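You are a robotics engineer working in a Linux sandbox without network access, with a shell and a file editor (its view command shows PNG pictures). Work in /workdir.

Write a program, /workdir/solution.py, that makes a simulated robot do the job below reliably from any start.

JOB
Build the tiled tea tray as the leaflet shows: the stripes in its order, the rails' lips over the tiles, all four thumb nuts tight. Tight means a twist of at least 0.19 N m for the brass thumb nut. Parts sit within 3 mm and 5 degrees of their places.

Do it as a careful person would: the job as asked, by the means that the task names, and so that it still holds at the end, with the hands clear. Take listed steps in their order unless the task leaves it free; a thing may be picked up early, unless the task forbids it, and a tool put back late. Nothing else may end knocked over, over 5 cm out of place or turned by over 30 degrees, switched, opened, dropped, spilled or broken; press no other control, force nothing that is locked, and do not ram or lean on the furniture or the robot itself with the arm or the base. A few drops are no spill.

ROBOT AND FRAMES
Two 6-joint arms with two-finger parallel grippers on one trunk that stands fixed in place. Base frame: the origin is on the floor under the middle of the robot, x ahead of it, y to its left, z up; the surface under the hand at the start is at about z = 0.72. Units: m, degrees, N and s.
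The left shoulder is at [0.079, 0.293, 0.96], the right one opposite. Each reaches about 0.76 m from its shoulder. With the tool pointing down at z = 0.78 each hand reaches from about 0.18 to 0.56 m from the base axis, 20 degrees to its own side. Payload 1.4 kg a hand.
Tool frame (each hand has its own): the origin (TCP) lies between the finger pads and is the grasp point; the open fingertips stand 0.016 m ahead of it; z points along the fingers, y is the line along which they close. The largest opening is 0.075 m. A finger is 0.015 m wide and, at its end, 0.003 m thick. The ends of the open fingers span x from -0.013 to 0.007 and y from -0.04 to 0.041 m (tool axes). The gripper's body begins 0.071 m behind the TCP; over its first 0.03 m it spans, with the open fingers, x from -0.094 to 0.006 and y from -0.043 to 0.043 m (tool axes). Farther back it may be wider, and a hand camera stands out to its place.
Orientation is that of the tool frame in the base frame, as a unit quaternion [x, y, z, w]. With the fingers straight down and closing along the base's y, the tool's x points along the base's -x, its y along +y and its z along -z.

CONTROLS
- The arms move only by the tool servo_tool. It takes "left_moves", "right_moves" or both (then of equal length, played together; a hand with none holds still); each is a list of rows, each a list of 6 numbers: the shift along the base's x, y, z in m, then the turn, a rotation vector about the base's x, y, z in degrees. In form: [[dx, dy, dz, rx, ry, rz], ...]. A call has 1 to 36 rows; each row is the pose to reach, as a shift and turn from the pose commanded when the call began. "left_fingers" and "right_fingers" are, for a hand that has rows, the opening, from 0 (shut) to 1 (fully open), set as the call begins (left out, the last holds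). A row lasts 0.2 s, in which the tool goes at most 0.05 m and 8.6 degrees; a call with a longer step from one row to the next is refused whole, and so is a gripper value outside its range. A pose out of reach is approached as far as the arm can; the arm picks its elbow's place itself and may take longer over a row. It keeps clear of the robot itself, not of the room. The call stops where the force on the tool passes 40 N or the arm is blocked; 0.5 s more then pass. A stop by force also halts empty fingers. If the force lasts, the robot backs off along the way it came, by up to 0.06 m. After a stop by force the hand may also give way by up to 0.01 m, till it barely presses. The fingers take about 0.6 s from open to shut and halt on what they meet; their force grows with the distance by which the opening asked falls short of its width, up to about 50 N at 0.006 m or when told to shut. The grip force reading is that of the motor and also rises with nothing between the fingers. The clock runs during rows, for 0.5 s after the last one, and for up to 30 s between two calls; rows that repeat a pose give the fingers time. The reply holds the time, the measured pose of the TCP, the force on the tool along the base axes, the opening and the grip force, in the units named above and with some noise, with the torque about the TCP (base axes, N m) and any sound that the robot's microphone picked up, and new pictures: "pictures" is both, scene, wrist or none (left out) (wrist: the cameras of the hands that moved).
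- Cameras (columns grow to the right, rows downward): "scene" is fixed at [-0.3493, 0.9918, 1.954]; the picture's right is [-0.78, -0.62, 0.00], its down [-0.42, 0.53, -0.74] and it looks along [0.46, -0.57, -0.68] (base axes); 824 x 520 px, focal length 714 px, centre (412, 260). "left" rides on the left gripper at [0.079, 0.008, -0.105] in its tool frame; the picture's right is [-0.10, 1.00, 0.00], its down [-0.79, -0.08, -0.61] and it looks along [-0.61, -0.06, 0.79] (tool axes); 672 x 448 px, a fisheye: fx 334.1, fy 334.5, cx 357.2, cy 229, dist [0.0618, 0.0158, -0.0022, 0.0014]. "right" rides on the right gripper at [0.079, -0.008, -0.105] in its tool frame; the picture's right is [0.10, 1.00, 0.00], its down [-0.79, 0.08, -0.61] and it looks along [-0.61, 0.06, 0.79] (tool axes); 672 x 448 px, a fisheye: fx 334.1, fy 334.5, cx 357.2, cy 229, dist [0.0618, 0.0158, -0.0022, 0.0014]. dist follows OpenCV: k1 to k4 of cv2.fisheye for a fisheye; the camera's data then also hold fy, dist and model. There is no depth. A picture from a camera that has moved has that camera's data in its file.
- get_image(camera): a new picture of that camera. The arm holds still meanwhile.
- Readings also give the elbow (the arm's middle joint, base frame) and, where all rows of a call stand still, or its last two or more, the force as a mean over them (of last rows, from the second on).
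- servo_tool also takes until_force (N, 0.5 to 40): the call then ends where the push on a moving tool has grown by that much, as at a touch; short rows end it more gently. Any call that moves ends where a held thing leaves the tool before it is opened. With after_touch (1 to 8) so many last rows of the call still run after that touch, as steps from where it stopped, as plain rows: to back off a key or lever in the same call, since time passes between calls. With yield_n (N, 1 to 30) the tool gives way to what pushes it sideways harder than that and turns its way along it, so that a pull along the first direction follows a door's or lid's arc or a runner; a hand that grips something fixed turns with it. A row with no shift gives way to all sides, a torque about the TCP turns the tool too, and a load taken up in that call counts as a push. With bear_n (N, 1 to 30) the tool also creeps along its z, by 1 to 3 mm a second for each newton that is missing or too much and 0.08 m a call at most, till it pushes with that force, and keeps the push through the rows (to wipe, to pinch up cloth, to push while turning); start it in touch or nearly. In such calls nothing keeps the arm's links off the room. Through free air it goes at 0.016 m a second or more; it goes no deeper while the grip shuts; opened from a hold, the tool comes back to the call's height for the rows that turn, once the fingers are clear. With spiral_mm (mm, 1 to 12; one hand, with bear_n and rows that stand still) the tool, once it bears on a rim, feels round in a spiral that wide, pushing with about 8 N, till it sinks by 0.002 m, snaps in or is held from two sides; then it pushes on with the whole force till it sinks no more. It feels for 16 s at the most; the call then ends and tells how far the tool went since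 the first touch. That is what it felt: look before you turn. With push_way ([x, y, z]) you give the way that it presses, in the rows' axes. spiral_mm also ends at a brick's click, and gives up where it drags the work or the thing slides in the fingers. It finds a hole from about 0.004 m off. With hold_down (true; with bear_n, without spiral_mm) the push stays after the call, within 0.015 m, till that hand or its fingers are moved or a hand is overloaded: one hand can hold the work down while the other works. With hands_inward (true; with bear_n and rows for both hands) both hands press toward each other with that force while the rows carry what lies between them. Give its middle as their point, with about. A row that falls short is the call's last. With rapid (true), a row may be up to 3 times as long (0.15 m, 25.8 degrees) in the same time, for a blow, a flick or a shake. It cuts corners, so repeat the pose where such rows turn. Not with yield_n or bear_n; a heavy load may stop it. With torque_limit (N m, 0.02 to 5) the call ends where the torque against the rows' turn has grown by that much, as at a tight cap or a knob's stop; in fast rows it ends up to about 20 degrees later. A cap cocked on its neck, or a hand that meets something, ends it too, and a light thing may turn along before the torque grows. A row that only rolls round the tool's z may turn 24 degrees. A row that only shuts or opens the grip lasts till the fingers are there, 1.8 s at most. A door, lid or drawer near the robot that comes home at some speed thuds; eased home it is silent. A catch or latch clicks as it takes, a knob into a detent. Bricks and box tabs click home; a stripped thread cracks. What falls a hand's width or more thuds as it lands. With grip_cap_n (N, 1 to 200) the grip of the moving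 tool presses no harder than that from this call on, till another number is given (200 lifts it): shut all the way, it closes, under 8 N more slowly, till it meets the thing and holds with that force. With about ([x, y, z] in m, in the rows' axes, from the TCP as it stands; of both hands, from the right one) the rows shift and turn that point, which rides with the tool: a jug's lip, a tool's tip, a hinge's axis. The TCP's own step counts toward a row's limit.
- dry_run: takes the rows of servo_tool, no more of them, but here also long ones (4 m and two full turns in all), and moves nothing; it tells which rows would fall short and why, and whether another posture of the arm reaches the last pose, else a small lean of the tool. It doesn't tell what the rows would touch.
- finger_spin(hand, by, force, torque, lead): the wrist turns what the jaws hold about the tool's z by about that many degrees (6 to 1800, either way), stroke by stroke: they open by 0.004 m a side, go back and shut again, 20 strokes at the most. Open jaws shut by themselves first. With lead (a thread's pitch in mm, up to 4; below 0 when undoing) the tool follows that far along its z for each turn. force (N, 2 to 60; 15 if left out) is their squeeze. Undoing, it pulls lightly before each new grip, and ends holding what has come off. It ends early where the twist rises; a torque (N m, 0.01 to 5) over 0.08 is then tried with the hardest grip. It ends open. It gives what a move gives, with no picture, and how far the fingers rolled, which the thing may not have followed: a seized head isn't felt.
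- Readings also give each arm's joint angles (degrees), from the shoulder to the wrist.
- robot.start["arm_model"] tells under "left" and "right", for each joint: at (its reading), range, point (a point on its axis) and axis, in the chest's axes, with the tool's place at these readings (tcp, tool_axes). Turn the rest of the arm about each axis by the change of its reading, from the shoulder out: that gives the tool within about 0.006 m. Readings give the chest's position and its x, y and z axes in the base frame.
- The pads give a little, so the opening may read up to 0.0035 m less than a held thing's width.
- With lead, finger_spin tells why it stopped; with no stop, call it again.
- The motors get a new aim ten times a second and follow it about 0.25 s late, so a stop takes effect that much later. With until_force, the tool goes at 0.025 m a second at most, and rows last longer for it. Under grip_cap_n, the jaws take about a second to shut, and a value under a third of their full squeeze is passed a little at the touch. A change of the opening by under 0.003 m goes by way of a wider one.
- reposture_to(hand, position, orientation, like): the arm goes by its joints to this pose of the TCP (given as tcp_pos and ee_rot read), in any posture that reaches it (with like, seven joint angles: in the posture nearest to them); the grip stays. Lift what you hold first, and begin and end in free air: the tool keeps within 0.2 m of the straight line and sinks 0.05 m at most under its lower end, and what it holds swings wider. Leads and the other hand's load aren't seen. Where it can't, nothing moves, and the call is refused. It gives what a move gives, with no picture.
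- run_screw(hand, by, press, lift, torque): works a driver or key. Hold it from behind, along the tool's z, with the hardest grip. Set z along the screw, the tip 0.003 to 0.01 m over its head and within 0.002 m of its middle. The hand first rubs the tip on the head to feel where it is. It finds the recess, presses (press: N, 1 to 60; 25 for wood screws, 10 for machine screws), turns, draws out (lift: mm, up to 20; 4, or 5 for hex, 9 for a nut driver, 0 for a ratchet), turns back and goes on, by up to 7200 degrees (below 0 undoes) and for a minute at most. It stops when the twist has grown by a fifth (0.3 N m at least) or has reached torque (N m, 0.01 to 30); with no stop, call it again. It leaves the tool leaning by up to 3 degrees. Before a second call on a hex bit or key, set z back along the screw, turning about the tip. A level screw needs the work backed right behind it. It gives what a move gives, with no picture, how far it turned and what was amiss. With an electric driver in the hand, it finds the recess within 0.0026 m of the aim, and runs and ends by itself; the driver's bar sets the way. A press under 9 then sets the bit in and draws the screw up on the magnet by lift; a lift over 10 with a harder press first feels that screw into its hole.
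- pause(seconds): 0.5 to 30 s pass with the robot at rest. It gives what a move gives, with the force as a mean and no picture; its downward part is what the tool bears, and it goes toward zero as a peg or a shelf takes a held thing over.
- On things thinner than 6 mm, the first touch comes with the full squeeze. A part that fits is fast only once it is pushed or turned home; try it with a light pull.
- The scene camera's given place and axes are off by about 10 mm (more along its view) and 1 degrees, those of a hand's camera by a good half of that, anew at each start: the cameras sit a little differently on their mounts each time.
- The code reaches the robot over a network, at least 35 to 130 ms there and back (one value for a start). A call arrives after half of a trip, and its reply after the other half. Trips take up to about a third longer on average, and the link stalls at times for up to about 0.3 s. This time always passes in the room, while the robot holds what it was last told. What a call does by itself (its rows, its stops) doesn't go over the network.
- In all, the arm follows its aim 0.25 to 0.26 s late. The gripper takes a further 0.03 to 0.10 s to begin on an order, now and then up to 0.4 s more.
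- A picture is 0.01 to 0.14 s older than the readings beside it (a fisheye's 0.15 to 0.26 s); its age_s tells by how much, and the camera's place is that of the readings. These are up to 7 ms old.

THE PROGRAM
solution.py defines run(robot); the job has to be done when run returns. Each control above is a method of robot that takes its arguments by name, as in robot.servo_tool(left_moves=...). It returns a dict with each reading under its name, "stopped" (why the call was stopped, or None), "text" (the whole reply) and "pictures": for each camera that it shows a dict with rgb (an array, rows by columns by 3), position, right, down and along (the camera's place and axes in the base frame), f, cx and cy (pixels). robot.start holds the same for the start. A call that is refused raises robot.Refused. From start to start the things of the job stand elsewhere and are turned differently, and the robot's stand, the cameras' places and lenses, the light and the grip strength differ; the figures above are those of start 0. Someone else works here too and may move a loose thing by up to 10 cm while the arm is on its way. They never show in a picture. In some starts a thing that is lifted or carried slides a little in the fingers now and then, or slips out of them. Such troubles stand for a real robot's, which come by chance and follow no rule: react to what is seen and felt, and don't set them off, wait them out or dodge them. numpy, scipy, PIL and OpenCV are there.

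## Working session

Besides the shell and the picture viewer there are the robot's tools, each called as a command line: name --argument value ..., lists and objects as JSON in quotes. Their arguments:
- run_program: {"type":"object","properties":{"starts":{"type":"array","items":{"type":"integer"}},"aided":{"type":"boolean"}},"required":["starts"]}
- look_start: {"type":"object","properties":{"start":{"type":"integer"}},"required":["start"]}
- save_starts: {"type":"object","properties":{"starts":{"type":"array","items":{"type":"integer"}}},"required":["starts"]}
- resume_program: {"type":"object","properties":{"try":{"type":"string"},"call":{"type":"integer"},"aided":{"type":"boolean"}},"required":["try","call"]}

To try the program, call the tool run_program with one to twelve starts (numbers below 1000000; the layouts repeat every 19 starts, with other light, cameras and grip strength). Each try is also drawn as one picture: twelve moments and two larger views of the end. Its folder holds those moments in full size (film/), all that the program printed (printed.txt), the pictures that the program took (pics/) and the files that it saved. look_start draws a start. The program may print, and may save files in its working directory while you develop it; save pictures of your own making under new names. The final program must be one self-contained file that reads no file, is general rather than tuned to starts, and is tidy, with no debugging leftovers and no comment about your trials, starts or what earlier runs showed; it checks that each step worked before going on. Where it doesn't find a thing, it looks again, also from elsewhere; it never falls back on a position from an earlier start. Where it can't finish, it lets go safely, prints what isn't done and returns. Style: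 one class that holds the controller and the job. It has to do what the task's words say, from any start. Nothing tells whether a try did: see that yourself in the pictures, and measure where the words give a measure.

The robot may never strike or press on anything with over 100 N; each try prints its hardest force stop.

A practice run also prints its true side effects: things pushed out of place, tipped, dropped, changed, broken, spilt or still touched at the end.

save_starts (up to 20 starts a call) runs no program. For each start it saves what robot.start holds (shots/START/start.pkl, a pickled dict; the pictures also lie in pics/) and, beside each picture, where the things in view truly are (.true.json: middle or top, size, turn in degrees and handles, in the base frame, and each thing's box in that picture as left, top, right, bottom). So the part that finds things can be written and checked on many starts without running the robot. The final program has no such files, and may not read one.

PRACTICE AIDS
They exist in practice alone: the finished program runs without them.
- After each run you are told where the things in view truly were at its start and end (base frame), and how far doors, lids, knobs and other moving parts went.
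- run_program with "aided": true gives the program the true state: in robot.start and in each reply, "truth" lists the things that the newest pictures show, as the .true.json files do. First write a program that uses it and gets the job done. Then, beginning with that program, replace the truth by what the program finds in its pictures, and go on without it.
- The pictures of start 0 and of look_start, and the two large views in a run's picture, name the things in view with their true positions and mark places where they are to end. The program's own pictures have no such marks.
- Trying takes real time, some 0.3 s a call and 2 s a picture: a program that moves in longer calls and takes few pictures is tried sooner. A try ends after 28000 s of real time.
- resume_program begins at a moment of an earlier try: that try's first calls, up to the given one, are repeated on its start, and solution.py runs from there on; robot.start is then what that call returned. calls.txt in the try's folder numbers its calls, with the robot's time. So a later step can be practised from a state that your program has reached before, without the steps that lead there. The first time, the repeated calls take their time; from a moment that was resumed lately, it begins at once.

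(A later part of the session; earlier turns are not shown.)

```bash
cd /workdir; cat src/e_touch.py src/b_kit.py; cat w/mock2.py
```

```text
# ---------------------------------------------------------------- grips
# A grip is the tool's pose in the part's frame.

GRIP_DEPTH = {'tile': 0.0042, 'rail': 0.0055, 'bar': 0.006, 'nut': 0.0085}
HOVER, PLAY = 0.026, 0.0055


def grip_width(part):
    return part.size[1] + 0.005 * (part.kind == 'rail')


def skew_of(part, grips):
    """By what angle the fingers turn the part as they shut in those grips."""
    return np.arctan2(-grips[..., 0, 1] * grips[..., 1, 1], grips[..., 1, 1] ** 2) * (part.kind != 'nut')


def opening(part, grips, play=PLAY):
    """How wide the fingers must be open to come to those grips with so much play on either side."""
    skew = np.abs(skew_of(part, grips))
    return (grip_width(part) + 2 * play + 0.016 * np.sin(skew)) / np.cos(skew)


def symmetries(part):
    """The turns after which the part looks the same."""
    return about(2, np.linspace(0, 2 * np.pi, {'rail': 1, 'nut': 24}.get(part.kind, 2), endpoint=False))


def grip_at(tip, yaw, tilt, lean=0):
    """The grip with the fingertips at that point; the angles are in degrees."""
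    pose = tool_pose(tip, yaw * DEG, tilt * DEG, lean * DEG)
    return pose @ rigid((0, 0, -TIP))


def righting_grips():
    """Grips across the rim of a nut that leans.  It is put down as if held in a less tilted grip,
    which brings it near enough to upright to fall on its boss."""
    for tilt, beyond, limits in itertools.product(range(-156, 157, 6), (0.0035, 0.001), ((-32, 38), (-20, 28))):
        shown = np.clip(tilt, *limits)
        pose, hold = (grip_at(NUT_MIDDLE * UP, 0, angle) @ rigid((0, 0, beyond)) for angle in (tilt, shown))
        hold = raised(hold, nut_depth(np.cos((tilt - shown) * DEG)) - NUT_MIDDLE)
        yield pose, hold, (shown / 30) ** 2 + ((tilt - shown) / 12) ** 2 + (beyond < 0.002), False


def plain_grips(part):
    """Grips across a part that lies flat.  One that is skew or leans squares the part up as it shuts."""
    reach, best = {'tile': (0.06, -0.02), 'rail': (0.125, -0.105), 'bar': (0.06, -0.025), 'nut': (0, 0)}[part.kind]
    skews = {'tile': (0, -14, 14, -28, 28), 'rail': (0, 180)}.get(part.kind, (0,))
    width, nut = grip_width(part), part.kind == 'nut'
    for tilt, lean, skew in itertools.product(range(-32 * nut, 41, 8), (0, -7, 7, -14, 14), skews):
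        slope, straight = width * abs(np.sin(lean * DEG)), lean == 0 and skew % 180 == 0
        if slope < 0.0045:
            depth = GRIP_DEPTH[part.kind] if straight else 0.008
            height = part.size[2] - depth + 0.003 * abs(np.sin(tilt * DEG)) + slope / 2 + PLAY * abs(np.sin(lean * DEG))
            pose, hold = grip_at(height * UP, skew, tilt, lean), grip_at(height * UP, 180 * (skew == 180), tilt)
            for offset in np.arange(-reach, reach + MM, 0.01):
                shift = rigid((-offset if skew == 180 else offset, (width - part.size[1]) / 2, 0))
                cost = ((offset - best) / 0.04) ** 2 + (tilt / 20) ** 2 + abs(lean) / 6 + abs(wrap(skew, 180)) / 7
                yield shift @ pose, shift @ hold, cost, straight and tilt <= 24 and (part.kind != 'tile' or offset < 0.015)


def grips_on(part):
    """Ways to hold a part: how the fingers come to it, how it then sits in them, what that costs,
    and whether it is square enough to fit the part with."""
    columns = zip(*plain_grips(part), *(righting_grips() if leans(part) else ()))
    return Record(**dict(zip(('poses', 'holds', 'costs', 'square'), map(np.array, columns))))


def some_grips(grips, chosen):
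    return Record(poses=grips.poses[chosen], holds=grips.holds[chosen], ends=grips.holds[chosen], costs=grips.costs[chosen])


def hand_points(gap):
    """Points on the hand's lower faces, in the tool's frame: of the fingertips, and of the rest."""
    z = np.r_[TIP:0.003:-0.003, 0.0:-0.066:-0.005]
    thickness, back = np.interp(z, FINGER_Z, FINGER_THICKNESS), np.interp(z, FINGER_Z, FINGER_BACK)
    front = np.full_like(z, FINGER_FRONT)
    fingers = np.vstack([np.c_[x, side * (gap / 2 + y), z] for side in (-1, 1) for x, y in (
        (front, thickness), (back, 0 * z + MM), ((front + back) / 2, thickness * 0.6))])
    body = ground_grid((-0.094, -0.05), (0.01, 0.051), -0.068, 0.0125).reshape(-1, 3)
    camera = ground_grid((0.03, -0.02), (0.111, 0.021), -0.088, 0.02).reshape(-1, 3)
    return fingers[fingers[:, 2] > 0.002], np.vstack([fingers[fingers[:, 2] <= 0.002], body, camera])


def dip(grip):
    """How a tile in that grip is pitched, its far end on the pocket's floor, so that the fingertips
    stay above its neighbour."""
    far, tips = -np.sign(grip[0, 0]), apply(grip, hand_points(0.0)[0])
    x, _, z = tips[tips[:, 2].argmin()]
    slope = (TILE_HEIGHT + 0.0035 - z) / (TILE_LENGTH / 2 - far * x)
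    return nudged(np.eye(4), np.array([0, 0, 0, 0, far * slope, 0]), np.array([far * TILE_LENGTH / 2, 0, 0]))


def hand_clear(tools, gaps, things):
    """For a stack of tool poses: whether the hand, open by those gaps, stays clear of the things and the table."""
    clear, gaps = np.ones(len(tools), bool), np.broadcast_to(gaps, len(tools))
    for shut, wide, beside, above in zip(hand_points(0.0), hand_points(1.0), (0.0012, 0.004), (0.0004, 0.003)):
        if clear.any():
            points = shut + gaps[clear, None, None] * (wide - shut)
            world = (points @ tools[clear, :3, :3].transpose(0, 2, 1) + tools[clear, None, :3, 3]).reshape(-1, 3)
            low = world[:, 2] < TABLE + CLUTTER_HEIGHT + above
            free = ~low
            free[low] = world[low, 2] > ground_height(world[low], things, beside) + above
            clear[clear] = free.reshape(-1, len(shut)).all(1)
    return clear


def grips_clear(part, poses, grips, play, things):
    """For stacks of a part's poses and of grips on it: whether the open hand stays clear of the things,
    and the part too as the fingers square it up."""
    clear, skews = hand_clear(poses @ grips, opening(part, grips, play), things), skew_of(part, grips)
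    turned = clear & (np.abs(skews) > 3 * DEG)
    if turned.any():
        sides = np.array(list(itertools.product(np.linspace(-0.5, 0.5, 9), (-0.55, 0.55), (0.3,)))) * part.size
        tips = (grips[turned] @ (0, 0, TIP, 1))[:, None, :3]
        local = (sides - tips) @ about(2, -skews[turned])[:, :3, :3] + tips
        world = (local @ poses[turned, :3, :3].transpose(0, 2, 1) + poses[turned, None, :3, 3]).reshape(-1, 3)
        clear[turned] = (ground_height(world, things, 0.002) < world[:, 2]).reshape(-1, len(sides)).all(1)
    return clear


def footprint(part, margin=0.0):
    """Points all over the underside of a part, in its frame."""
    half = np.array([part.size[0], grip_width(part)]) / 2 + margin
    xs, ys = (np.linspace(-h, h, int(h / 0.002) + 2) for h in half)
    return np.stack(np.broadcast_arrays(xs[:, None], ys + (grip_width(part) - part.size[1]) / 2, 0.0), -1).reshape(-1, 3)


def level_spot(part, x, y, yaw, things):
    """The pose in which the part would lie level there, with room round it, or None."""
    pose = flat_pose(x, y, 0, yaw)
    spots = footprint(part, 0.009)
    heights = ground_height(apply(pose, spots), things)
    pose[2, 3] = heights.max()
    carried = spots[heights > pose[2, 3] - 0.001, :2]
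    needed = np.minimum(part.size[:2] * (0.25, 0.4) + 0.004, 0.06) if part.kind != 'nut' else part.size[:2] / 2
    if (carried.max(0) > needed).all() and (carried.min(0) < -needed).all() and len(carried) > 0.4 * len(spots):
        return pose
    return None


def push_poses(part, point, way, tip_height):
    """Tool poses, with their costs, in which the shut fingers touch the part's side at that point,
    ready to push it that way."""
    options = list(itertools.product(np.arange(0, 360, 15), (-12, 0, 12, 24, 34), (0, -15, 15, -30, 30, -40, 40, -50, 50)))
    heading = np.arctan2(way[1], way[0])
    poses = np.array([tool_pose((0, 0, 0), heading + yaw * DEG, tilt * DEG, lean * DEG) for yaw, tilt, lean in options])
    fingers = np.vstack(hand_points(0.0))
    fingers = fingers[fingers[:, 2] > -0.03] @ poses[:, :3, :3].transpose(0, 2, 1)
    poses[:, 2, 3] = tip_height - fingers[..., 2].min(1)
    below = fingers[..., 2] + poses[:, None, 2, 3] < point[2] + 0.001
    foremost = fingers[np.arange(len(poses)), np.where(below, fingers @ way, -1).argmax(1)]
    middle = (fingers * below[..., None]).sum(1) / below.sum(1)[:, None]
    poses[:, :2, 3] = (point - middle - ((foremost - middle) @ way)[:, None] * way)[:, :2]
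    yaw, tilt, lean = np.array(options).T
    return poses, (tilt / 20) ** 2 + (lean / 20) ** 2 + np.abs(np.sin(2 * yaw * DEG)) + 2 * np.maximum(np.cos(yaw * DEG), 0)


def pushes_on(part, pose, things, shares):
    """Pushes that slide the part along itself, or swing one end round the other, by those shares of the
    free way.  Each has its stroke (point, way, distance, height of the fingertips) and the pose that it leads to."""
    def blocked(pose):
        spots = apply(pose, outline)
        return (ground_height(spots, things) > spots[:, 2] + 0.003).sum()

    outline, pushes = footprint(part, 0.004)[::3], []
    (end, side, top), touching = part.size * (0.5, 0.5, 1), blocked(pose)
    turns = about(2, np.arange(0, 360, 30 if part.kind == 'nut' else 180) * DEG)
    for turn, swing in itertools.product(turns, (0,) if part.kind == 'nut' else (0, -1, 1)):
        point, pivot = apply(pose @ turn, [(end - 0.015 * abs(swing), -swing * side, top), (0.005 - end, 0, top)])
        step = np.r_[0, 0, 0, swing * UP / norm(point - pivot)] if swing else np.r_[unit(pivot - point) * (1, 1, 0), 0, 0, 0]
        free = 0.0
        while free < 0.083 and blocked(nudged(pose, (free + 0.006) * step, pivot)) <= touching:
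            free += 0.006
        for distance in [share * free for share in shares if share * free > 0.01]:
            motion = nudged(np.eye(4), distance * step, pivot)
            stroke = point, unit(apply(motion, point) - point), distance, point[2] - top + 0.004
            pushes.append(Record(stroke=stroke, pose=motion @ pose))
    return pushes


def nut_grip(yaw, tilt):
    """A grip on a nut that stands on its stud; the angles are in degrees."""
    return grip_at((NUT_HEIGHT - 0.008 + 0.003 * abs(np.sin(tilt * DEG))) * UP, yaw, tilt)


def longest_run(flags):
    """The slice of the longest stretch of true flags."""
    ends = np.flatnonzero(np.diff(np.r_[0, flags, 0])).reshape(-1, 2)
    return slice(*max(ends, key=np.ptp, default=(0, 0)))


def chances(part, offsets, blur):
    """How likely each of the part's holes goes over its stud, at offsets of (along, across, turn)."""
    across = offsets[..., 1:2] + offsets[..., 2:] * HOLES[part.kind]
    return 1 / (1 + np.exp(np.minimum((np.hypot(offsets[..., :1], across) - CATCH[part.kind]) / blur, 30)))


def possible_errors(grip):
    """Samples of how a held part may truly lie off from where pictures put it: along, across, turn."""
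    random = np.random.default_rng(0)
    errors = random.normal(size=(1500, 3)) * (0.7 * MM, 0.55 * MM, 0.25 * DEG) * random.choice((1, 1, 1, 2), (1500, 1))
    errors[:, 1] -= errors[:, 2] * grip[0, 3]
    errors[0] = 0
    return errors

# ---------------------------------------------------------------- the kit
# A part's frame has its origin in the middle of its underside, x along its length and z up.
# Colours are log brightness, pink against green and blue against yellow, relative to the table's wood.

COLOURS = {'walnut': (-0.75, 0.17, -0.02), 'mat': (-0.62, -0.24, 0.11), 'brass': (-0.5, -0.43, -0.9),
           'white': (0.33, 0.04, 0.20), 'beige': (0.08, 0.01, -0.05), 'grey': (-0.02, 0.05, 0.26),
           'black': (-1.05, 0.06, 0.20)}
WIDTHS = {'white': 0.030, 'beige': 0.030, 'grey': 0.016, 'black': 0.016}
STRIPES = ('white', 'grey', 'white', 'black', 'beige', 'black',
           'white', 'grey', 'beige', 'grey', 'white', 'black')  # the leaflet's, left to right
KIT = [('tile', colour) for colour in STRIPES] + [('rail', None)] * 2 + [('bar', None)] * 2 + [('nut', None)] * 4
TILE_LENGTH, TILE_HEIGHT = 0.140, 0.010
POCKET, FLOOR, FRAME_TOP = 0.282, 0.010, 0.013
STUD_U, STUD_V, STUD_TOP, STUD_RADIUS = 0.153, 0.0825, 0.052, 0.0025
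STUDS = [(u * STUD_U, v * STUD_V) for u in (-1, 1) for v in (-1, 1)]
RAIL_HEIGHT, BAR_HEIGHT = 0.014, 0.012
NUT_RADIUS, NUT_HEIGHT, NUT_RIM, NUT_BOSS = 0.0128, 0.014, 0.009, 0.007  # the boss, below the rim, by its radius
NUT_MIDDLE = NUT_HEIGHT - NUT_RIM / 2
MAT_HEIGHT = 0.008
HOLES = {'rail': (-STUD_U, STUD_U), 'bar': (-STUD_V, STUD_V), 'nut': (0.0,)}
CATCH = {'rail': 0.0018, 'bar': 0.0023, 'nut': 0.0013}  # how far off a hole still finds a stud's pointed tip


def polygon(corners, z, drop, colour, group=0):
    """Samples along a face's outline, given anticlockwise, with a wall of that drop below it.

    A row is: point (3), outward normal (3), drop, colour (3), group.  Sides along x are in
    the given group, sides along y in the next; negative groups are faint edges."""
    corners, rows = np.array(corners, float), []
    for a, b, wall in zip(corners, np.roll(corners, -1, 0), np.broadcast_to(drop, len(corners))):
        length, way = norm(b - a), unit(b - a)
        if length > 0.008:
            for s in np.linspace(0.0025, length - 0.0025, int(max(5, length / 0.008))):
                rows.append([*(a + s * way), z, way[1], -way[0], 0, wall, *COLOURS[colour],
                             group + (abs(way[1]) > 0.7)])
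    return np.array(rows)


def rectangle(half_x, half_y, y=0.0):
    return [(-half_x, y - half_y), (half_x, y - half_y), (half_x, y + half_y), (-half_x, y + half_y)]


def circle(x, y, z, radius, drop, colour, group, count=10):
    """Samples on a rim, as polygon() gives them; a negative radius makes it a hole."""
    return np.array([[x + radius * np.cos(a), y + radius * np.sin(a), z, np.cos(a), np.sin(a), 0,
                      drop, *COLOURS[colour], group] for a in np.arange(count) * 2 * np.pi / count])


NUT_UNDERSIDE = np.vstack([circle(0, 0, NUT_HEIGHT - NUT_RIM, NUT_RADIUS, -NUT_RIM, 'brass', 0, 24),
                           circle(0, 0, 0, -0.0029, 0, 'brass', 1, 8)])


def box(half_x, half_y, low, high, x=0.0, y=0.0):
    return [(x - half_x, y - half_y, low), (x + half_x, y + half_y, high)]


def make_part(kind, colour=None, pose=None):
    """A part of the kit, with its outline (for seeing) and its boxes (for hiding and touching).
    Its play is by how many mm its pose may be off; its merit is how clearly it was last seen."""
    if kind == 'tile':
        size = (TILE_LENGTH, WIDTHS[colour], TILE_HEIGHT)
        outline = [polygon(rectangle(size[0] / 2, size[1] / 2), size[2], size[2], colour)]
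        boxes = [box(size[0] / 2, size[1] / 2, 0, size[2])]
    elif kind == 'rail':
        size, end, lip, side = (0.330, 0.023, RAIL_HEIGHT), 0.165, 0.141, 0.0115
        corners = [(-end, -side), (end, -side), (end, side), (lip, side), (lip, side + 0.005),
                   (-lip, side + 0.005), (-lip, side), (-end, side)]
        drops = np.where(np.arange(8) == 4, 0.006, RAIL_HEIGHT)
        outline = [polygon(corners, RAIL_HEIGHT, drops, 'walnut')]
        outline += [circle(x, 0, RAIL_HEIGHT, -0.00355, 0, 'walnut', 2) for x in (-STUD_U, STUD_U)]
        boxes = [box(end, side, 0, RAIL_HEIGHT), box(lip, 0.0025, 0.008, RAIL_HEIGHT, y=side + 0.0025)]
    elif kind == 'bar':
        size = (0.188, 0.023, BAR_HEIGHT)
        outline = [polygon(rectangle(0.094, 0.0115), BAR_HEIGHT, BAR_HEIGHT, 'walnut')]
        outline += [circle(x, 0, BAR_HEIGHT, -0.0039, 0, 'walnut', 2) for x in (-STUD_V, STUD_V)]
        boxes = [box(0.094, 0.0115, 0, BAR_HEIGHT), box(0.045, 0.004, 0.033, 0.041)]
        boxes += [box(0.004, 0.004, BAR_HEIGHT, 0.041, x=x) for x in (-0.042, 0.042)]
    elif kind == 'nut':
        size = (2 * NUT_RADIUS, 2 * NUT_RADIUS, NUT_HEIGHT)
        outline = [circle(0, 0, NUT_HEIGHT, NUT_RADIUS, NUT_RIM, 'brass', 0, 24),
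                   circle(0, 0, NUT_HEIGHT, -0.0029, 0, 'brass', 1, 8)]
        boxes = [box(x * NUT_RADIUS, y * NUT_RADIUS, NUT_HEIGHT - NUT_RIM, NUT_HEIGHT)
                 for x, y in ((0.9, 0.42), (0.42, 0.9), (0.7, 0.7))] + [box(0.005, 0.005, 0, NUT_HEIGHT)]
    else:
        size = (0.330, 0.188, FRAME_TOP)
        outline = [polygon(rectangle(0.165, 0.094), FRAME_TOP, FRAME_TOP, 'walnut'),
                   polygon(rectangle(0.035, 0.009, y=-0.056), FLOOR + 0.0002, 0, 'white', 2),
                   polygon(rectangle(0.141, 0.071)[::-1], FRAME_TOP, FRAME_TOP - FLOOR, 'walnut', -2)]
        outline += [circle(x, y, STUD_TOP, STUD_RADIUS, 0, 'brass', -1, 12) for x, y in STUDS]
        boxes = [box(0.165, 0.094, 0, FLOOR)]
        boxes += [box(0.165, 0.0115, 0, FRAME_TOP, y=y) for y in (-STUD_V, STUD_V)]
        boxes += [box(0.012, 0.094, 0, FRAME_TOP, x=x) for x in (-STUD_U, STUD_U)]
        boxes += [box(STUD_RADIUS, STUD_RADIUS, FLOOR, STUD_TOP, x, y) for x, y in STUDS]
    return Record(kind=kind, colour=colour, size=np.array(size), outline=np.vstack(outline),
                  boxes=np.array(boxes), pose=pose, place=None, merit=0.0, sure=False,
                  play=0.0 if kind == 'board' else 1.5)


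def stripe_place(index):
    """A tile's pose on the board; the pocket's slack is shared between the gaps and the two ends."""
    widths = [WIDTHS[colour] for colour in STRIPES]
    u = sum(widths[:index]) + widths[index] / 2 - sum(widths) / 2 + (index - 5.5) * 0.35 * MM
    return flat_pose(u, 0, FLOOR, np.pi / 2)
"mock on a cached survey: python mock2.py RUN [steps]"
from mock import *
import mock
def cworld(run):
    st,_,_=pickle.load(open('/workdir/cache/%s.pkl'%run,'rb'))
    b=TrayBuilder.__new__(TrayBuilder); vars(b).update(st); b.lost=None; b.ghosts=[]; b.snags=[]
    for i,p in enumerate(b.parts):
        b.parts[i]=make_part(p.kind,p.colour,p.pose)
    for k,name in enumerate(b.missing()):
        print('missing',name)
        b.parts.append(make_part(*name,pose=b.board.pose@flat_pose(.25 if name[0]!='tile' else -.05,-.13-.04*k,0,0)))
    for p in b.parts: p.merit=.8
    for a in b.arms.values(): a.sure_fix=a.fix=np.eye(4)
    b.board=make_part('board',pose=b.board.pose); b.robot=Mock(b); return b
if __name__=='__main__':
    S.log=True
    b=cworld(sys.argv[1]); t=time.time()
    try: b.carry_on(eval(sys.argv[2]) if len(sys.argv)>2 else range(1,22))
    except Exception as e: print('FAILED',repr(e))
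    finally: print('calls',b.robot.n,'pics',b.robot.pics,'sim',b.robot.t,'cpu',time.time()-t)
```

```bash
cd /workdir; cat src/f_controller.py; cat src/a_geometry.py
```

```text
ATTEMPTS, MOST_STROKES = 10, 36
TIGHT, TWIST_MARGIN = 0.19, 0.11  # N m; the margin is for the joints' friction in the reading


class TrayBuilder:
    """The controller of both arms, and the job.  A step that goes wrong raises RuntimeError."""

    def __init__(self, robot):
        self.robot, self.arms, self.workers = robot, {}, []
        self.board, self.parts, self.mats, self.clutter = None, [], [], []
        self.lost = None  # what is to be found again
        self.ghosts = []  # parts as they were wrongly thought to lie
        self.snags = []  # where the fingers have met something unseen
        for side, way in zip(SIDES, (1, -1)):
            picture = robot.start['pictures'][side]
            arm = Record(side=side, way=way, foot=rigid((0.06, 0.3 * way, robot.start['chest position'][2])),
                         errors=np.zeros(len(ARM_ERRORS)), fix=np.eye(4), sure_fix=np.eye(4),
                         wood=wood_colour(picture), held=None, grip=None, parked=False)
            self.take_readings(arm, robot.start)
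            arm.command, arm.mount = arm.read, inverse(arm.read) @ camera_pose(picture)
            self.arms[side] = arm

    # ------------------------------------------------------------ moving

    def take_readings(self, arm, reply):
        arm.read = quaternion_pose(reply[f'{arm.side}_tcp_pos'], reply[f'{arm.side}_ee_rot'])
        arm.gap, arm.force = reply[f'{arm.side}_finger_gap'], np.array(reply[f'{arm.side}_force'])

    def tool(self, arm):
        """Where the tool truly is."""
        return arm.fix @ true_tool(arm.foot, arm.errors, arm.read)

    def reading_for(self, arm, tool):
        return arm.foot @ forward(joints_for(arm.foot, arm.errors, inverse(arm.fix) @ tool)[0])

    def read_point(self, arm, point):
        """Where a point near the tool is, in the terms of the arm's readings."""
        return apply(arm.read @ inverse(self.tool(arm)), point)

    def postures(self, arm, tools):
        """The joints for these tool poses, as read and as they act: an arm whose wrist is truly
        pitched inward reaches less far, as if its elbow were straighter."""
        read, true = joints_for(arm.foot, arm.errors, tools)
        true[..., 2] -= np.clip(3 * (arm.errors[3] - DEG), 0, 9 * DEG)
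        return read, true

    def room(self, arm, tools):
        """How far, as an angle, the arm stays from its limits at these tool poses."""
        read, true = self.postures(arm, tools)
        return np.min([joint_room(read), joint_room(true), (stand_room(arm.foot, arm.foot @ forward(read)) - 0.003) / 0.07], 0)

    def stretch(self, arm, tools):
        """By how much the elbow is straighter than is easy at these tool poses."""
        return np.maximum(ELBOW_EASY - np.minimum(*self.postures(arm, tools))[..., 2], 0)

    def servo(self, arm, commands, gap=None, picture=False, may_stop=False, **options):
        """Plays commanded poses, in as many calls as they need."""
        if gap is not None:
            options[f'{arm.side}_fingers'] = float(np.clip(gap / 0.075, 0, 1))
        while commands:
            steps = [difference(pose, arm.command) for pose in commands[:36]]
            count = next((i for i, step in enumerate(steps) if norm(step[3:]) > 172 * DEG), len(steps))
            options[f'{arm.side}_moves'] = [(step / np.repeat([1, DEG], 3)).tolist() for step in steps[:count]]
            if picture and count == len(commands):
                options['pictures'] = 'wrist'
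            reply = self.robot.servo_tool(**options)
            self.take_readings(arm, reply)
            arm.command, commands = commands[count - 1], commands[count:]
            lag = difference(arm.read, arm.command)
            if reply['stopped'] or 'out of reach' in reply['text'] and (norm(lag[:3]) > 0.012 or norm(lag[3:]) > 4 * DEG):
                arm.command = arm.read
            if arm.held:
                arm.held.pose = self.tool(arm) @ arm.grip
            dbg_servo(self, arm, reply)  #dbg
            if reply['stopped']:
                if may_stop:
                    break
                raise RuntimeError(f'the {arm.side} hand was stopped')
        return reply

    def move(self, arm, *goals, pace=1.0, rest=1, **options):
        """Takes the tool through true poses, resting so many rows at the last, and wherever it must settle."""
        commands, to_foot = [arm.command], inverse(arm.foot)
        before = self.stretch(arm, true_tool(arm.foot, arm.errors, arm.command))
        for goal in goals:
            if self.room(arm, inverse(arm.fix) @ goal) < -6 * DEG:
                raise RuntimeError(f'a place is out of the {arm.side} hand\'s reach')
            rows = path_between(to_foot @ commands[-1], to_foot @ self.reading_for(arm, goal), pace)
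            stretch = self.stretch(arm, inverse(arm.fix) @ goal)
            settling, before = int(np.clip(2 * (stretch - before), 0, stretch) / DEG), stretch
            commands += [arm.foot @ row for row in rows + rows[-1:] * (1 + settling)]
        arm.parked = arm.parked and not goals
        commands = commands[1:-1] + commands[-1:] * rest
        return self.servo(arm, commands, **options)

    def correct(self, arm, goal, **options):
        """Adds to the command most of what the tool still lacks of the goal, against the joints' friction."""
        step = 0.8 * difference(goal, self.tool(arm))
        step /= max(1, norm(step[:3]) / 0.02, norm(step[3:]) / (4 * DEG))
        return self.servo(arm, [nudged(arm.command, step)] * 2, **options)

    def safe_height(self, arm):
        """The height of the TCP at which the hand and its load pass over everything."""
        tops = [apply(thing.pose, thing.boxes[:, 1])[:, 2].max() for thing in self.things() if thing is not arm.held]
        return max(tops, default=TABLE + 0.1) + TIP + (0.028 if arm.held else 0.02)

    def lifted(self, arm, pose, height):
        """The pose raised to that height, and drawn in so far that the arm is no more stretched than before."""
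        allowed = self.stretch(arm, inverse(arm.fix) @ pose) + 2 * DEG
        pose = raised(pose, max(height - pose[2, 3], 0))
        inward = unit(np.r_[arm.foot[:2, 3] - pose[:2, 3], 0])
        options = np.array([rigid(inward * distance) @ pose for distance in np.arange(0, 0.15, 0.001)])
        tools = inverse(arm.fix) @ options
        return options[np.argmax((self.room(arm, tools) > -2 * DEG) & (self.stretch(arm, tools) < allowed))]

    def travel(self, arm, goal, **options):
        """Goes up, across and down to the goal, with the other arm out of the way.  An unusual lag
        there is allowed for from then on."""
        for other in self.arms.values():
            if other is not arm:
                self.park(other)
        here, height = self.tool(arm), self.safe_height(arm)
        if norm(difference(goal, here)[:2]) > 0.08:
            arm.fix = np.eye(4)
            here = self.tool(arm)
        above = self.lifted(arm, goal, height + self.stretch(arm, goal) * MM / DEG)
        reply = self.move(arm, self.lifted(arm, here, height), above, goal, **options)
        lag, usual = difference(arm.read, arm.command), np.repeat([1.5 * MM, 0.4 * DEG], 3)
        arm.command = nudged(arm.command, 0.8 * (lag - np.clip(lag, -usual, usual)))
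        return reply

    def park(self, arm):
        if not arm.parked:
            azimuth, height = arm.way * 42 * DEG, TABLE + 0.23
            place = arm.foot[:3, 3] + 0.27 * about(2, azimuth)[:3, 0]
            here = self.tool(arm)
            self.move(arm, self.lifted(arm, here, self.safe_height(arm)),
                      tool_pose((*(arm.foot[:2, 3] + (0.27, 0)), height), 0, 10 * DEG),
                      tool_pose((*place[:2], height), azimuth, 10 * DEG))
            arm.parked = True

    def distance(self, arm, pose):
        return norm(pose[:2, 3] - arm.foot[:2, 3])

    def nearest_arm(self, pose):
        return min(self.workers, key=lambda arm: self.distance(arm, pose))

    def remoteness(self, part):
        return self.distance(self.nearest_arm(part.pose), part.pose)

    def things(self):
        return [self.board, *self.parts] if self.board else []

    # ------------------------------------------------------------ surveying

    def viewpoint(self, arm, target, yaw, tilt, distance):
        """A tool pose from which the camera sees the target, turned by yaw from the arm's heading."""
        outward = unit(np.r_[target[:2] - arm.foot[:2, 3], 0])
        for back in np.r_[np.arange(0, 0.3, 0.01), -np.arange(0, 0.3, 0.01)]:
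            pose = tool_pose((0, 0, 0), np.arctan2(outward[1], outward[0]) + yaw, tilt)
            sight = pose[:3, :3] @ (-np.sin(17 * DEG), 0, np.cos(17 * DEG))
            pose[:3, 3] = target - distance * sight - pose[:3, :3] @ arm.mount[:3, 3] - back * outward
            pose[2, 3] = max(pose[2, 3], self.safe_height(arm) + 0.02)
            margin = 3 * DEG if arm.errors.any() else 9 * DEG
            if (self.room(arm, pose) > margin and self.postures(arm, pose)[1][2] > ELBOW_EASY + margin
                    and self.distance(arm, pose) > 0.17):
                return pose
        return None

    def view_of(self, arm, reply):
        tool = self.tool(arm)
        view = make_view(reply['pictures'][arm.side], tool @ arm.mount, arm.wood)
        mask_hand(view, tool, arm.gap)
        return view

    def sight_board(self):
        """Finds the board roughly: in the first pictures, else in new ones from other places."""
        pictures = self.robot.start['pictures']
        views = [make_view(pictures['scene'], camera_pose(pictures['scene']), wood_colour(pictures['scene']))]
        views += [self.view_of(arm, self.robot.start) for arm in self.arms.values()]
        for side, y in (('right', -0.1), ('left', 0.1), ('right', -0.4), ('left', 0.4), (None, None)):
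            pose = find_board(views, flat_pose(0.42, 0, 0, 0), (0.33, 0.75))
            if pose is not None:
                self.board = make_part('board', pose=pose)
                return
            if side:
                arm = self.arms[side]
                goal = self.viewpoint(arm, np.array([0.42, y, TABLE]), 0, 10 * DEG, 0.34)
                views = [self.view_of(arm, self.travel(arm, goal, rest=3, picture=True))]
        raise RuntimeError('the board is not to be seen')

    def photograph(self, arm, targets, gap):
        """Pictures of (place on the board's plane, yaw, tilt, distance), each with its readings."""
        shots = []
        for place, yaw, tilt, distance in targets:
            goal = self.viewpoint(arm, apply(self.board.pose, (*place, 0)), yaw * DEG, tilt * DEG, distance)
            if goal is not None:
                reply = self.travel(arm, goal, rest=3, gap=gap, picture=True)
                shots.append(Record(arm=arm, read=arm.read, gap=arm.gap, weight=None,
                                    picture=reply['pictures'][arm.side]))
        return shots

    def develop(self, shot):
        arm = shot.arm
        tool = true_tool(arm.foot, arm.errors, shot.read)
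        view = make_view(shot.picture, tool @ arm.mount, arm.wood)
        mask_hand(view, tool, shot.gap)
        return view

    def calibrate(self, arm, sightings):
        """Measures where the arm's camera sits and how its readings err, on pictures of the board."""
        shots = self.photograph(arm, [((0, 0), arm.way * yaw, tilt, distance) for yaw, tilt, distance in (
            (0, 10, 0.34), (50, 15, 0.31), (90, 8, 0.28), (20, 32, 0.31), (-10, 3, 0.25), (-45, 12, 0.29),
            (-85, 25, 0.29))], 0.075)
        arm.wood = np.median([wood_colour(shot.picture) for shot in shots], 0)
        mean = dict(shots[0].picture, rgb=np.mean([shot.picture['rgb'] for shot in shots], 0, np.float32))
        arm.mount, share = fit_mount(make_view(mean, arm.mount, arm.wood), np.mean([shot.gap for shot in shots]))
        dbg('mount', arm.side, share)  #dbg
        for spread in (1.0, 0.3, 1.5):
            self.sight(shots, sightings, spread)
        return sum(shot.weight is not None for shot in shots) >= 4 and share > 0.5

    def sight(self, shots, sightings, spread):
        """Adds those shots to the sightings in which the board can be made out."""
        for shot in shots:
            if shot.weight is None:
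                view = self.develop(shot)
                weight, clear = lock_on_board(view, self.board, spread * freedom_of(25, 25, 25, 4, 4, 4))
                dbg('lock', shot.arm.side, clear)  #dbg
                if clear > 0.6:
                    shot.on_board, shot.weight = inverse(self.board.pose) @ view.pose, weight
                    sightings.append(shot)
                    self.fit_errors(sightings)

    def fit_errors(self, sightings):
        """Fits both arms' errors and the board's place to the cameras' poses as seen on the board."""
        size, origin = len(ARM_ERRORS), self.board.pose
        scatter = np.diag(np.repeat([0.6 * MM, 0.15 * DEG], 3) ** 2)

        def board_at(x):
            return nudged(origin, np.r_[x[-3:-1], 0, 0, 0, x[-1]])

        def misfit(x, shot):
            errors = x[:size] if shot.arm.side == 'left' else x[size:-3]
            return difference(board_at(x) @ shot.on_board, true_tool(shot.arm.foot, errors, shot.read) @ shot.arm.mount)

        x = np.r_[self.arms['left'].errors, self.arms['right'].errors, 0, 0, 0]
        spread = np.r_[ARM_ERRORS, ARM_ERRORS, 0.05, 0.05, 0.2]
        for shot in sightings:
            if len(sightings) < 4 or not hasattr(shot, 'slopes'):
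                base = misfit(x, shot)
                shot.slopes = np.array([base - misfit(x + step, shot) for step in 1e-5 * np.eye(len(x))]).T / 1e-5
        for _ in range(3):
            information, pull = np.diag(spread ** -2), -x / spread ** 2
            for shot in sightings:
                weight, off = np.linalg.inv(np.linalg.inv(shot.weight) + scatter), misfit(x, shot)
                weight /= np.sqrt(1 + off @ weight @ off / 25)
                information += shot.slopes.T @ weight @ shot.slopes
                pull += shot.slopes.T @ weight @ off
            x = x + np.linalg.solve(information, pull)
        self.arms['left'].errors, self.arms['right'].errors, self.board.pose = x[:size], x[size:-3], board_at(x)
        dbg_fit(np.array([misfit(x, shot) for shot in sightings]))  #dbg

    def survey(self):
        """Calibrates the arms on the board, then finds the mats and the kit's parts around it."""
        self.sight_board()
        self.workers = [arm for arm in self.arms.values() if self.distance(arm, self.board.pose) < 0.68]
        sightings, shots = [], []
        for arm in reversed(self.workers):
            if not self.calibrate(arm, sightings) and not self.calibrate(arm, sightings):
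                raise RuntimeError(f'the {arm.side} camera does not make out the board')
            for side in (-arm.way,) if len(self.workers) > 1 else (1, -1):
                shots += self.photograph(arm, [((side * u, v), side * yaw, 12, 0.29) for u, v, yaw in (
                    (0.10, 0.22, -25), (0.30, 0.20, 30), (0.40, 0.08, -30), (0.36, -0.06, 20), (0.27, -0.08, -20),
                    (0.22, -0.02, 50))], 0)
        dbg_save(self, 'shots', sightings, shots)  #dbg
        self.take_stock(sightings, shots)

    def take_stock(self, sightings, shots):
        """Finds the mats and the parts in the survey's pictures.  The first finds serve to align the
        views, doubtful parts are then found anew, and the calibration is refined."""
        board, everything = self.board, sightings + shots
        self.sight(shots, sightings, 0.3)
        views = [self.develop(shot) for shot in everything]
        for shot, view in zip(everything, views):
            if shot.weight is not None:
                view.pose = board.pose @ shot.on_board
        for index in range(3):
            plan = plan_view(views, board.pose @ rigid((0, 0.11, 0)), (0.64, 0.31))
            self.mats = find_mats(plan)
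            for part in self.parts:
                part.merit = clearness(best_views(views, part.pose[:3, 3]), part, [])
            self.parts = [part for part in self.parts if part.merit > 0.68]
            guesses = guess_places(plan, self.missing(), self.things())
            self.parts += find_parts(views, guesses, self.missing(), self.things(), self.mats)
            if index < 2:
                weights = align_views(views, board, self.parts)
            dbg('stock', len(self.parts), 'missing', self.missing())  #dbg
        self.clutter, to_board = find_clutter(plan, board, self.things() + self.mats), inverse(board.pose)
        for shot, view, weight in zip(everything, views, weights):
            shot.on_board, shot.weight = to_board @ view.pose, weight
        self.fit_errors(everything)
        for thing in self.parts + self.mats + self.clutter:
            thing.pose = board.pose @ to_board @ thing.pose
        for part in self.parts:
            settle_part(part, self.others(part))
            part.merit *= not leans(part)
        return views, plan  #dbg

    def missing(self):
        names = list(KIT)
        for part in self.parts:
            names.remove((part.kind, part.colour))
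        return names
"""Builds the tiled tea tray: twelve tiles, two rails, two handle bars and four thumb nuts.

Parts are found and measured by fitting their outlines to the hand cameras' pictures.  The
arms' readings are corrected by a model that is fitted to pictures of the board at the start,
and again locally at every look.  Lengths are in m, angles in rad.
"""
import itertools
from types import SimpleNamespace as Record

import cv2
import numpy as np

MM, DEG = 0.001, np.pi / 180
TABLE = 0.72
SIDES = ('left', 'right')
UP = np.array([0.0, 0.0, 1.0])


# ---------------------------------------------------------------- poses (4 x 4 matrices)

def rigid(shift=(0, 0, 0), turn=(0, 0, 0)):
    pose = np.eye(4)
    pose[:3, :3] = cv2.Rodrigues(np.array(turn, float))[0]
    pose[:3, 3] = shift
    return pose


def flat_pose(x, y, z, yaw):
    return rigid((x, y, z), (0, 0, yaw))


def inverse(pose):
    out = np.eye(4)
    out[:3, :3] = pose[:3, :3].T
    out[:3, 3] = -pose[:3, :3].T @ pose[:3, 3]
    return out


def apply(pose, points):
    return np.asarray(points) @ pose[:3, :3].T + pose[:3, 3]


def nudged(pose, step, pivot=None):
    """The pose shifted by step[:3] and turned by step[3:] about the pivot (its own origin)."""
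    pivot = pose[:3, 3] if pivot is None else pivot
    motion = rigid(turn=step[3:])
    motion[:3, 3] = pivot + step[:3] - motion[:3, :3] @ pivot
    return motion @ pose


def difference(goal, pose, pivot=None):
    """The step with which nudged() takes the pose to the goal."""
    pivot, motion = pose[:3, 3] if pivot is None else pivot, goal @ inverse(pose)
    return np.r_[apply(motion, pivot) - pivot, cv2.Rodrigues(motion[:3, :3])[0].ravel()]


def raised(pose, height):
    return rigid(height * UP) @ pose


def yaw_of(pose):
    return np.arctan2(pose[1, 0], pose[0, 0])


def wrap(angle, period=2 * np.pi):
    return (angle + period / 2) % period - period / 2


def norm(vectors):
    return np.linalg.norm(vectors, axis=-1)


def unit(vectors):
    return vectors / np.maximum(norm(vectors), 1e-12)[..., None]


def without(things, *unwanted):
    return [thing for thing in things if not any(thing is other for other in unwanted)]


def frame(axes, origin):
    """A pose from three roughly orthogonal axes."""
    u, _, vt = np.linalg.svd(np.array(axes, float).T)
    pose = rigid(origin)
    pose[:3, :3] = u @ vt
    return pose


def quaternion_pose(position, quaternion):
    vector, w = np.array(quaternion[:3], float), quaternion[3]
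    return rigid(position, unit(vector) * 2 * np.arctan2(norm(vector), w))
```

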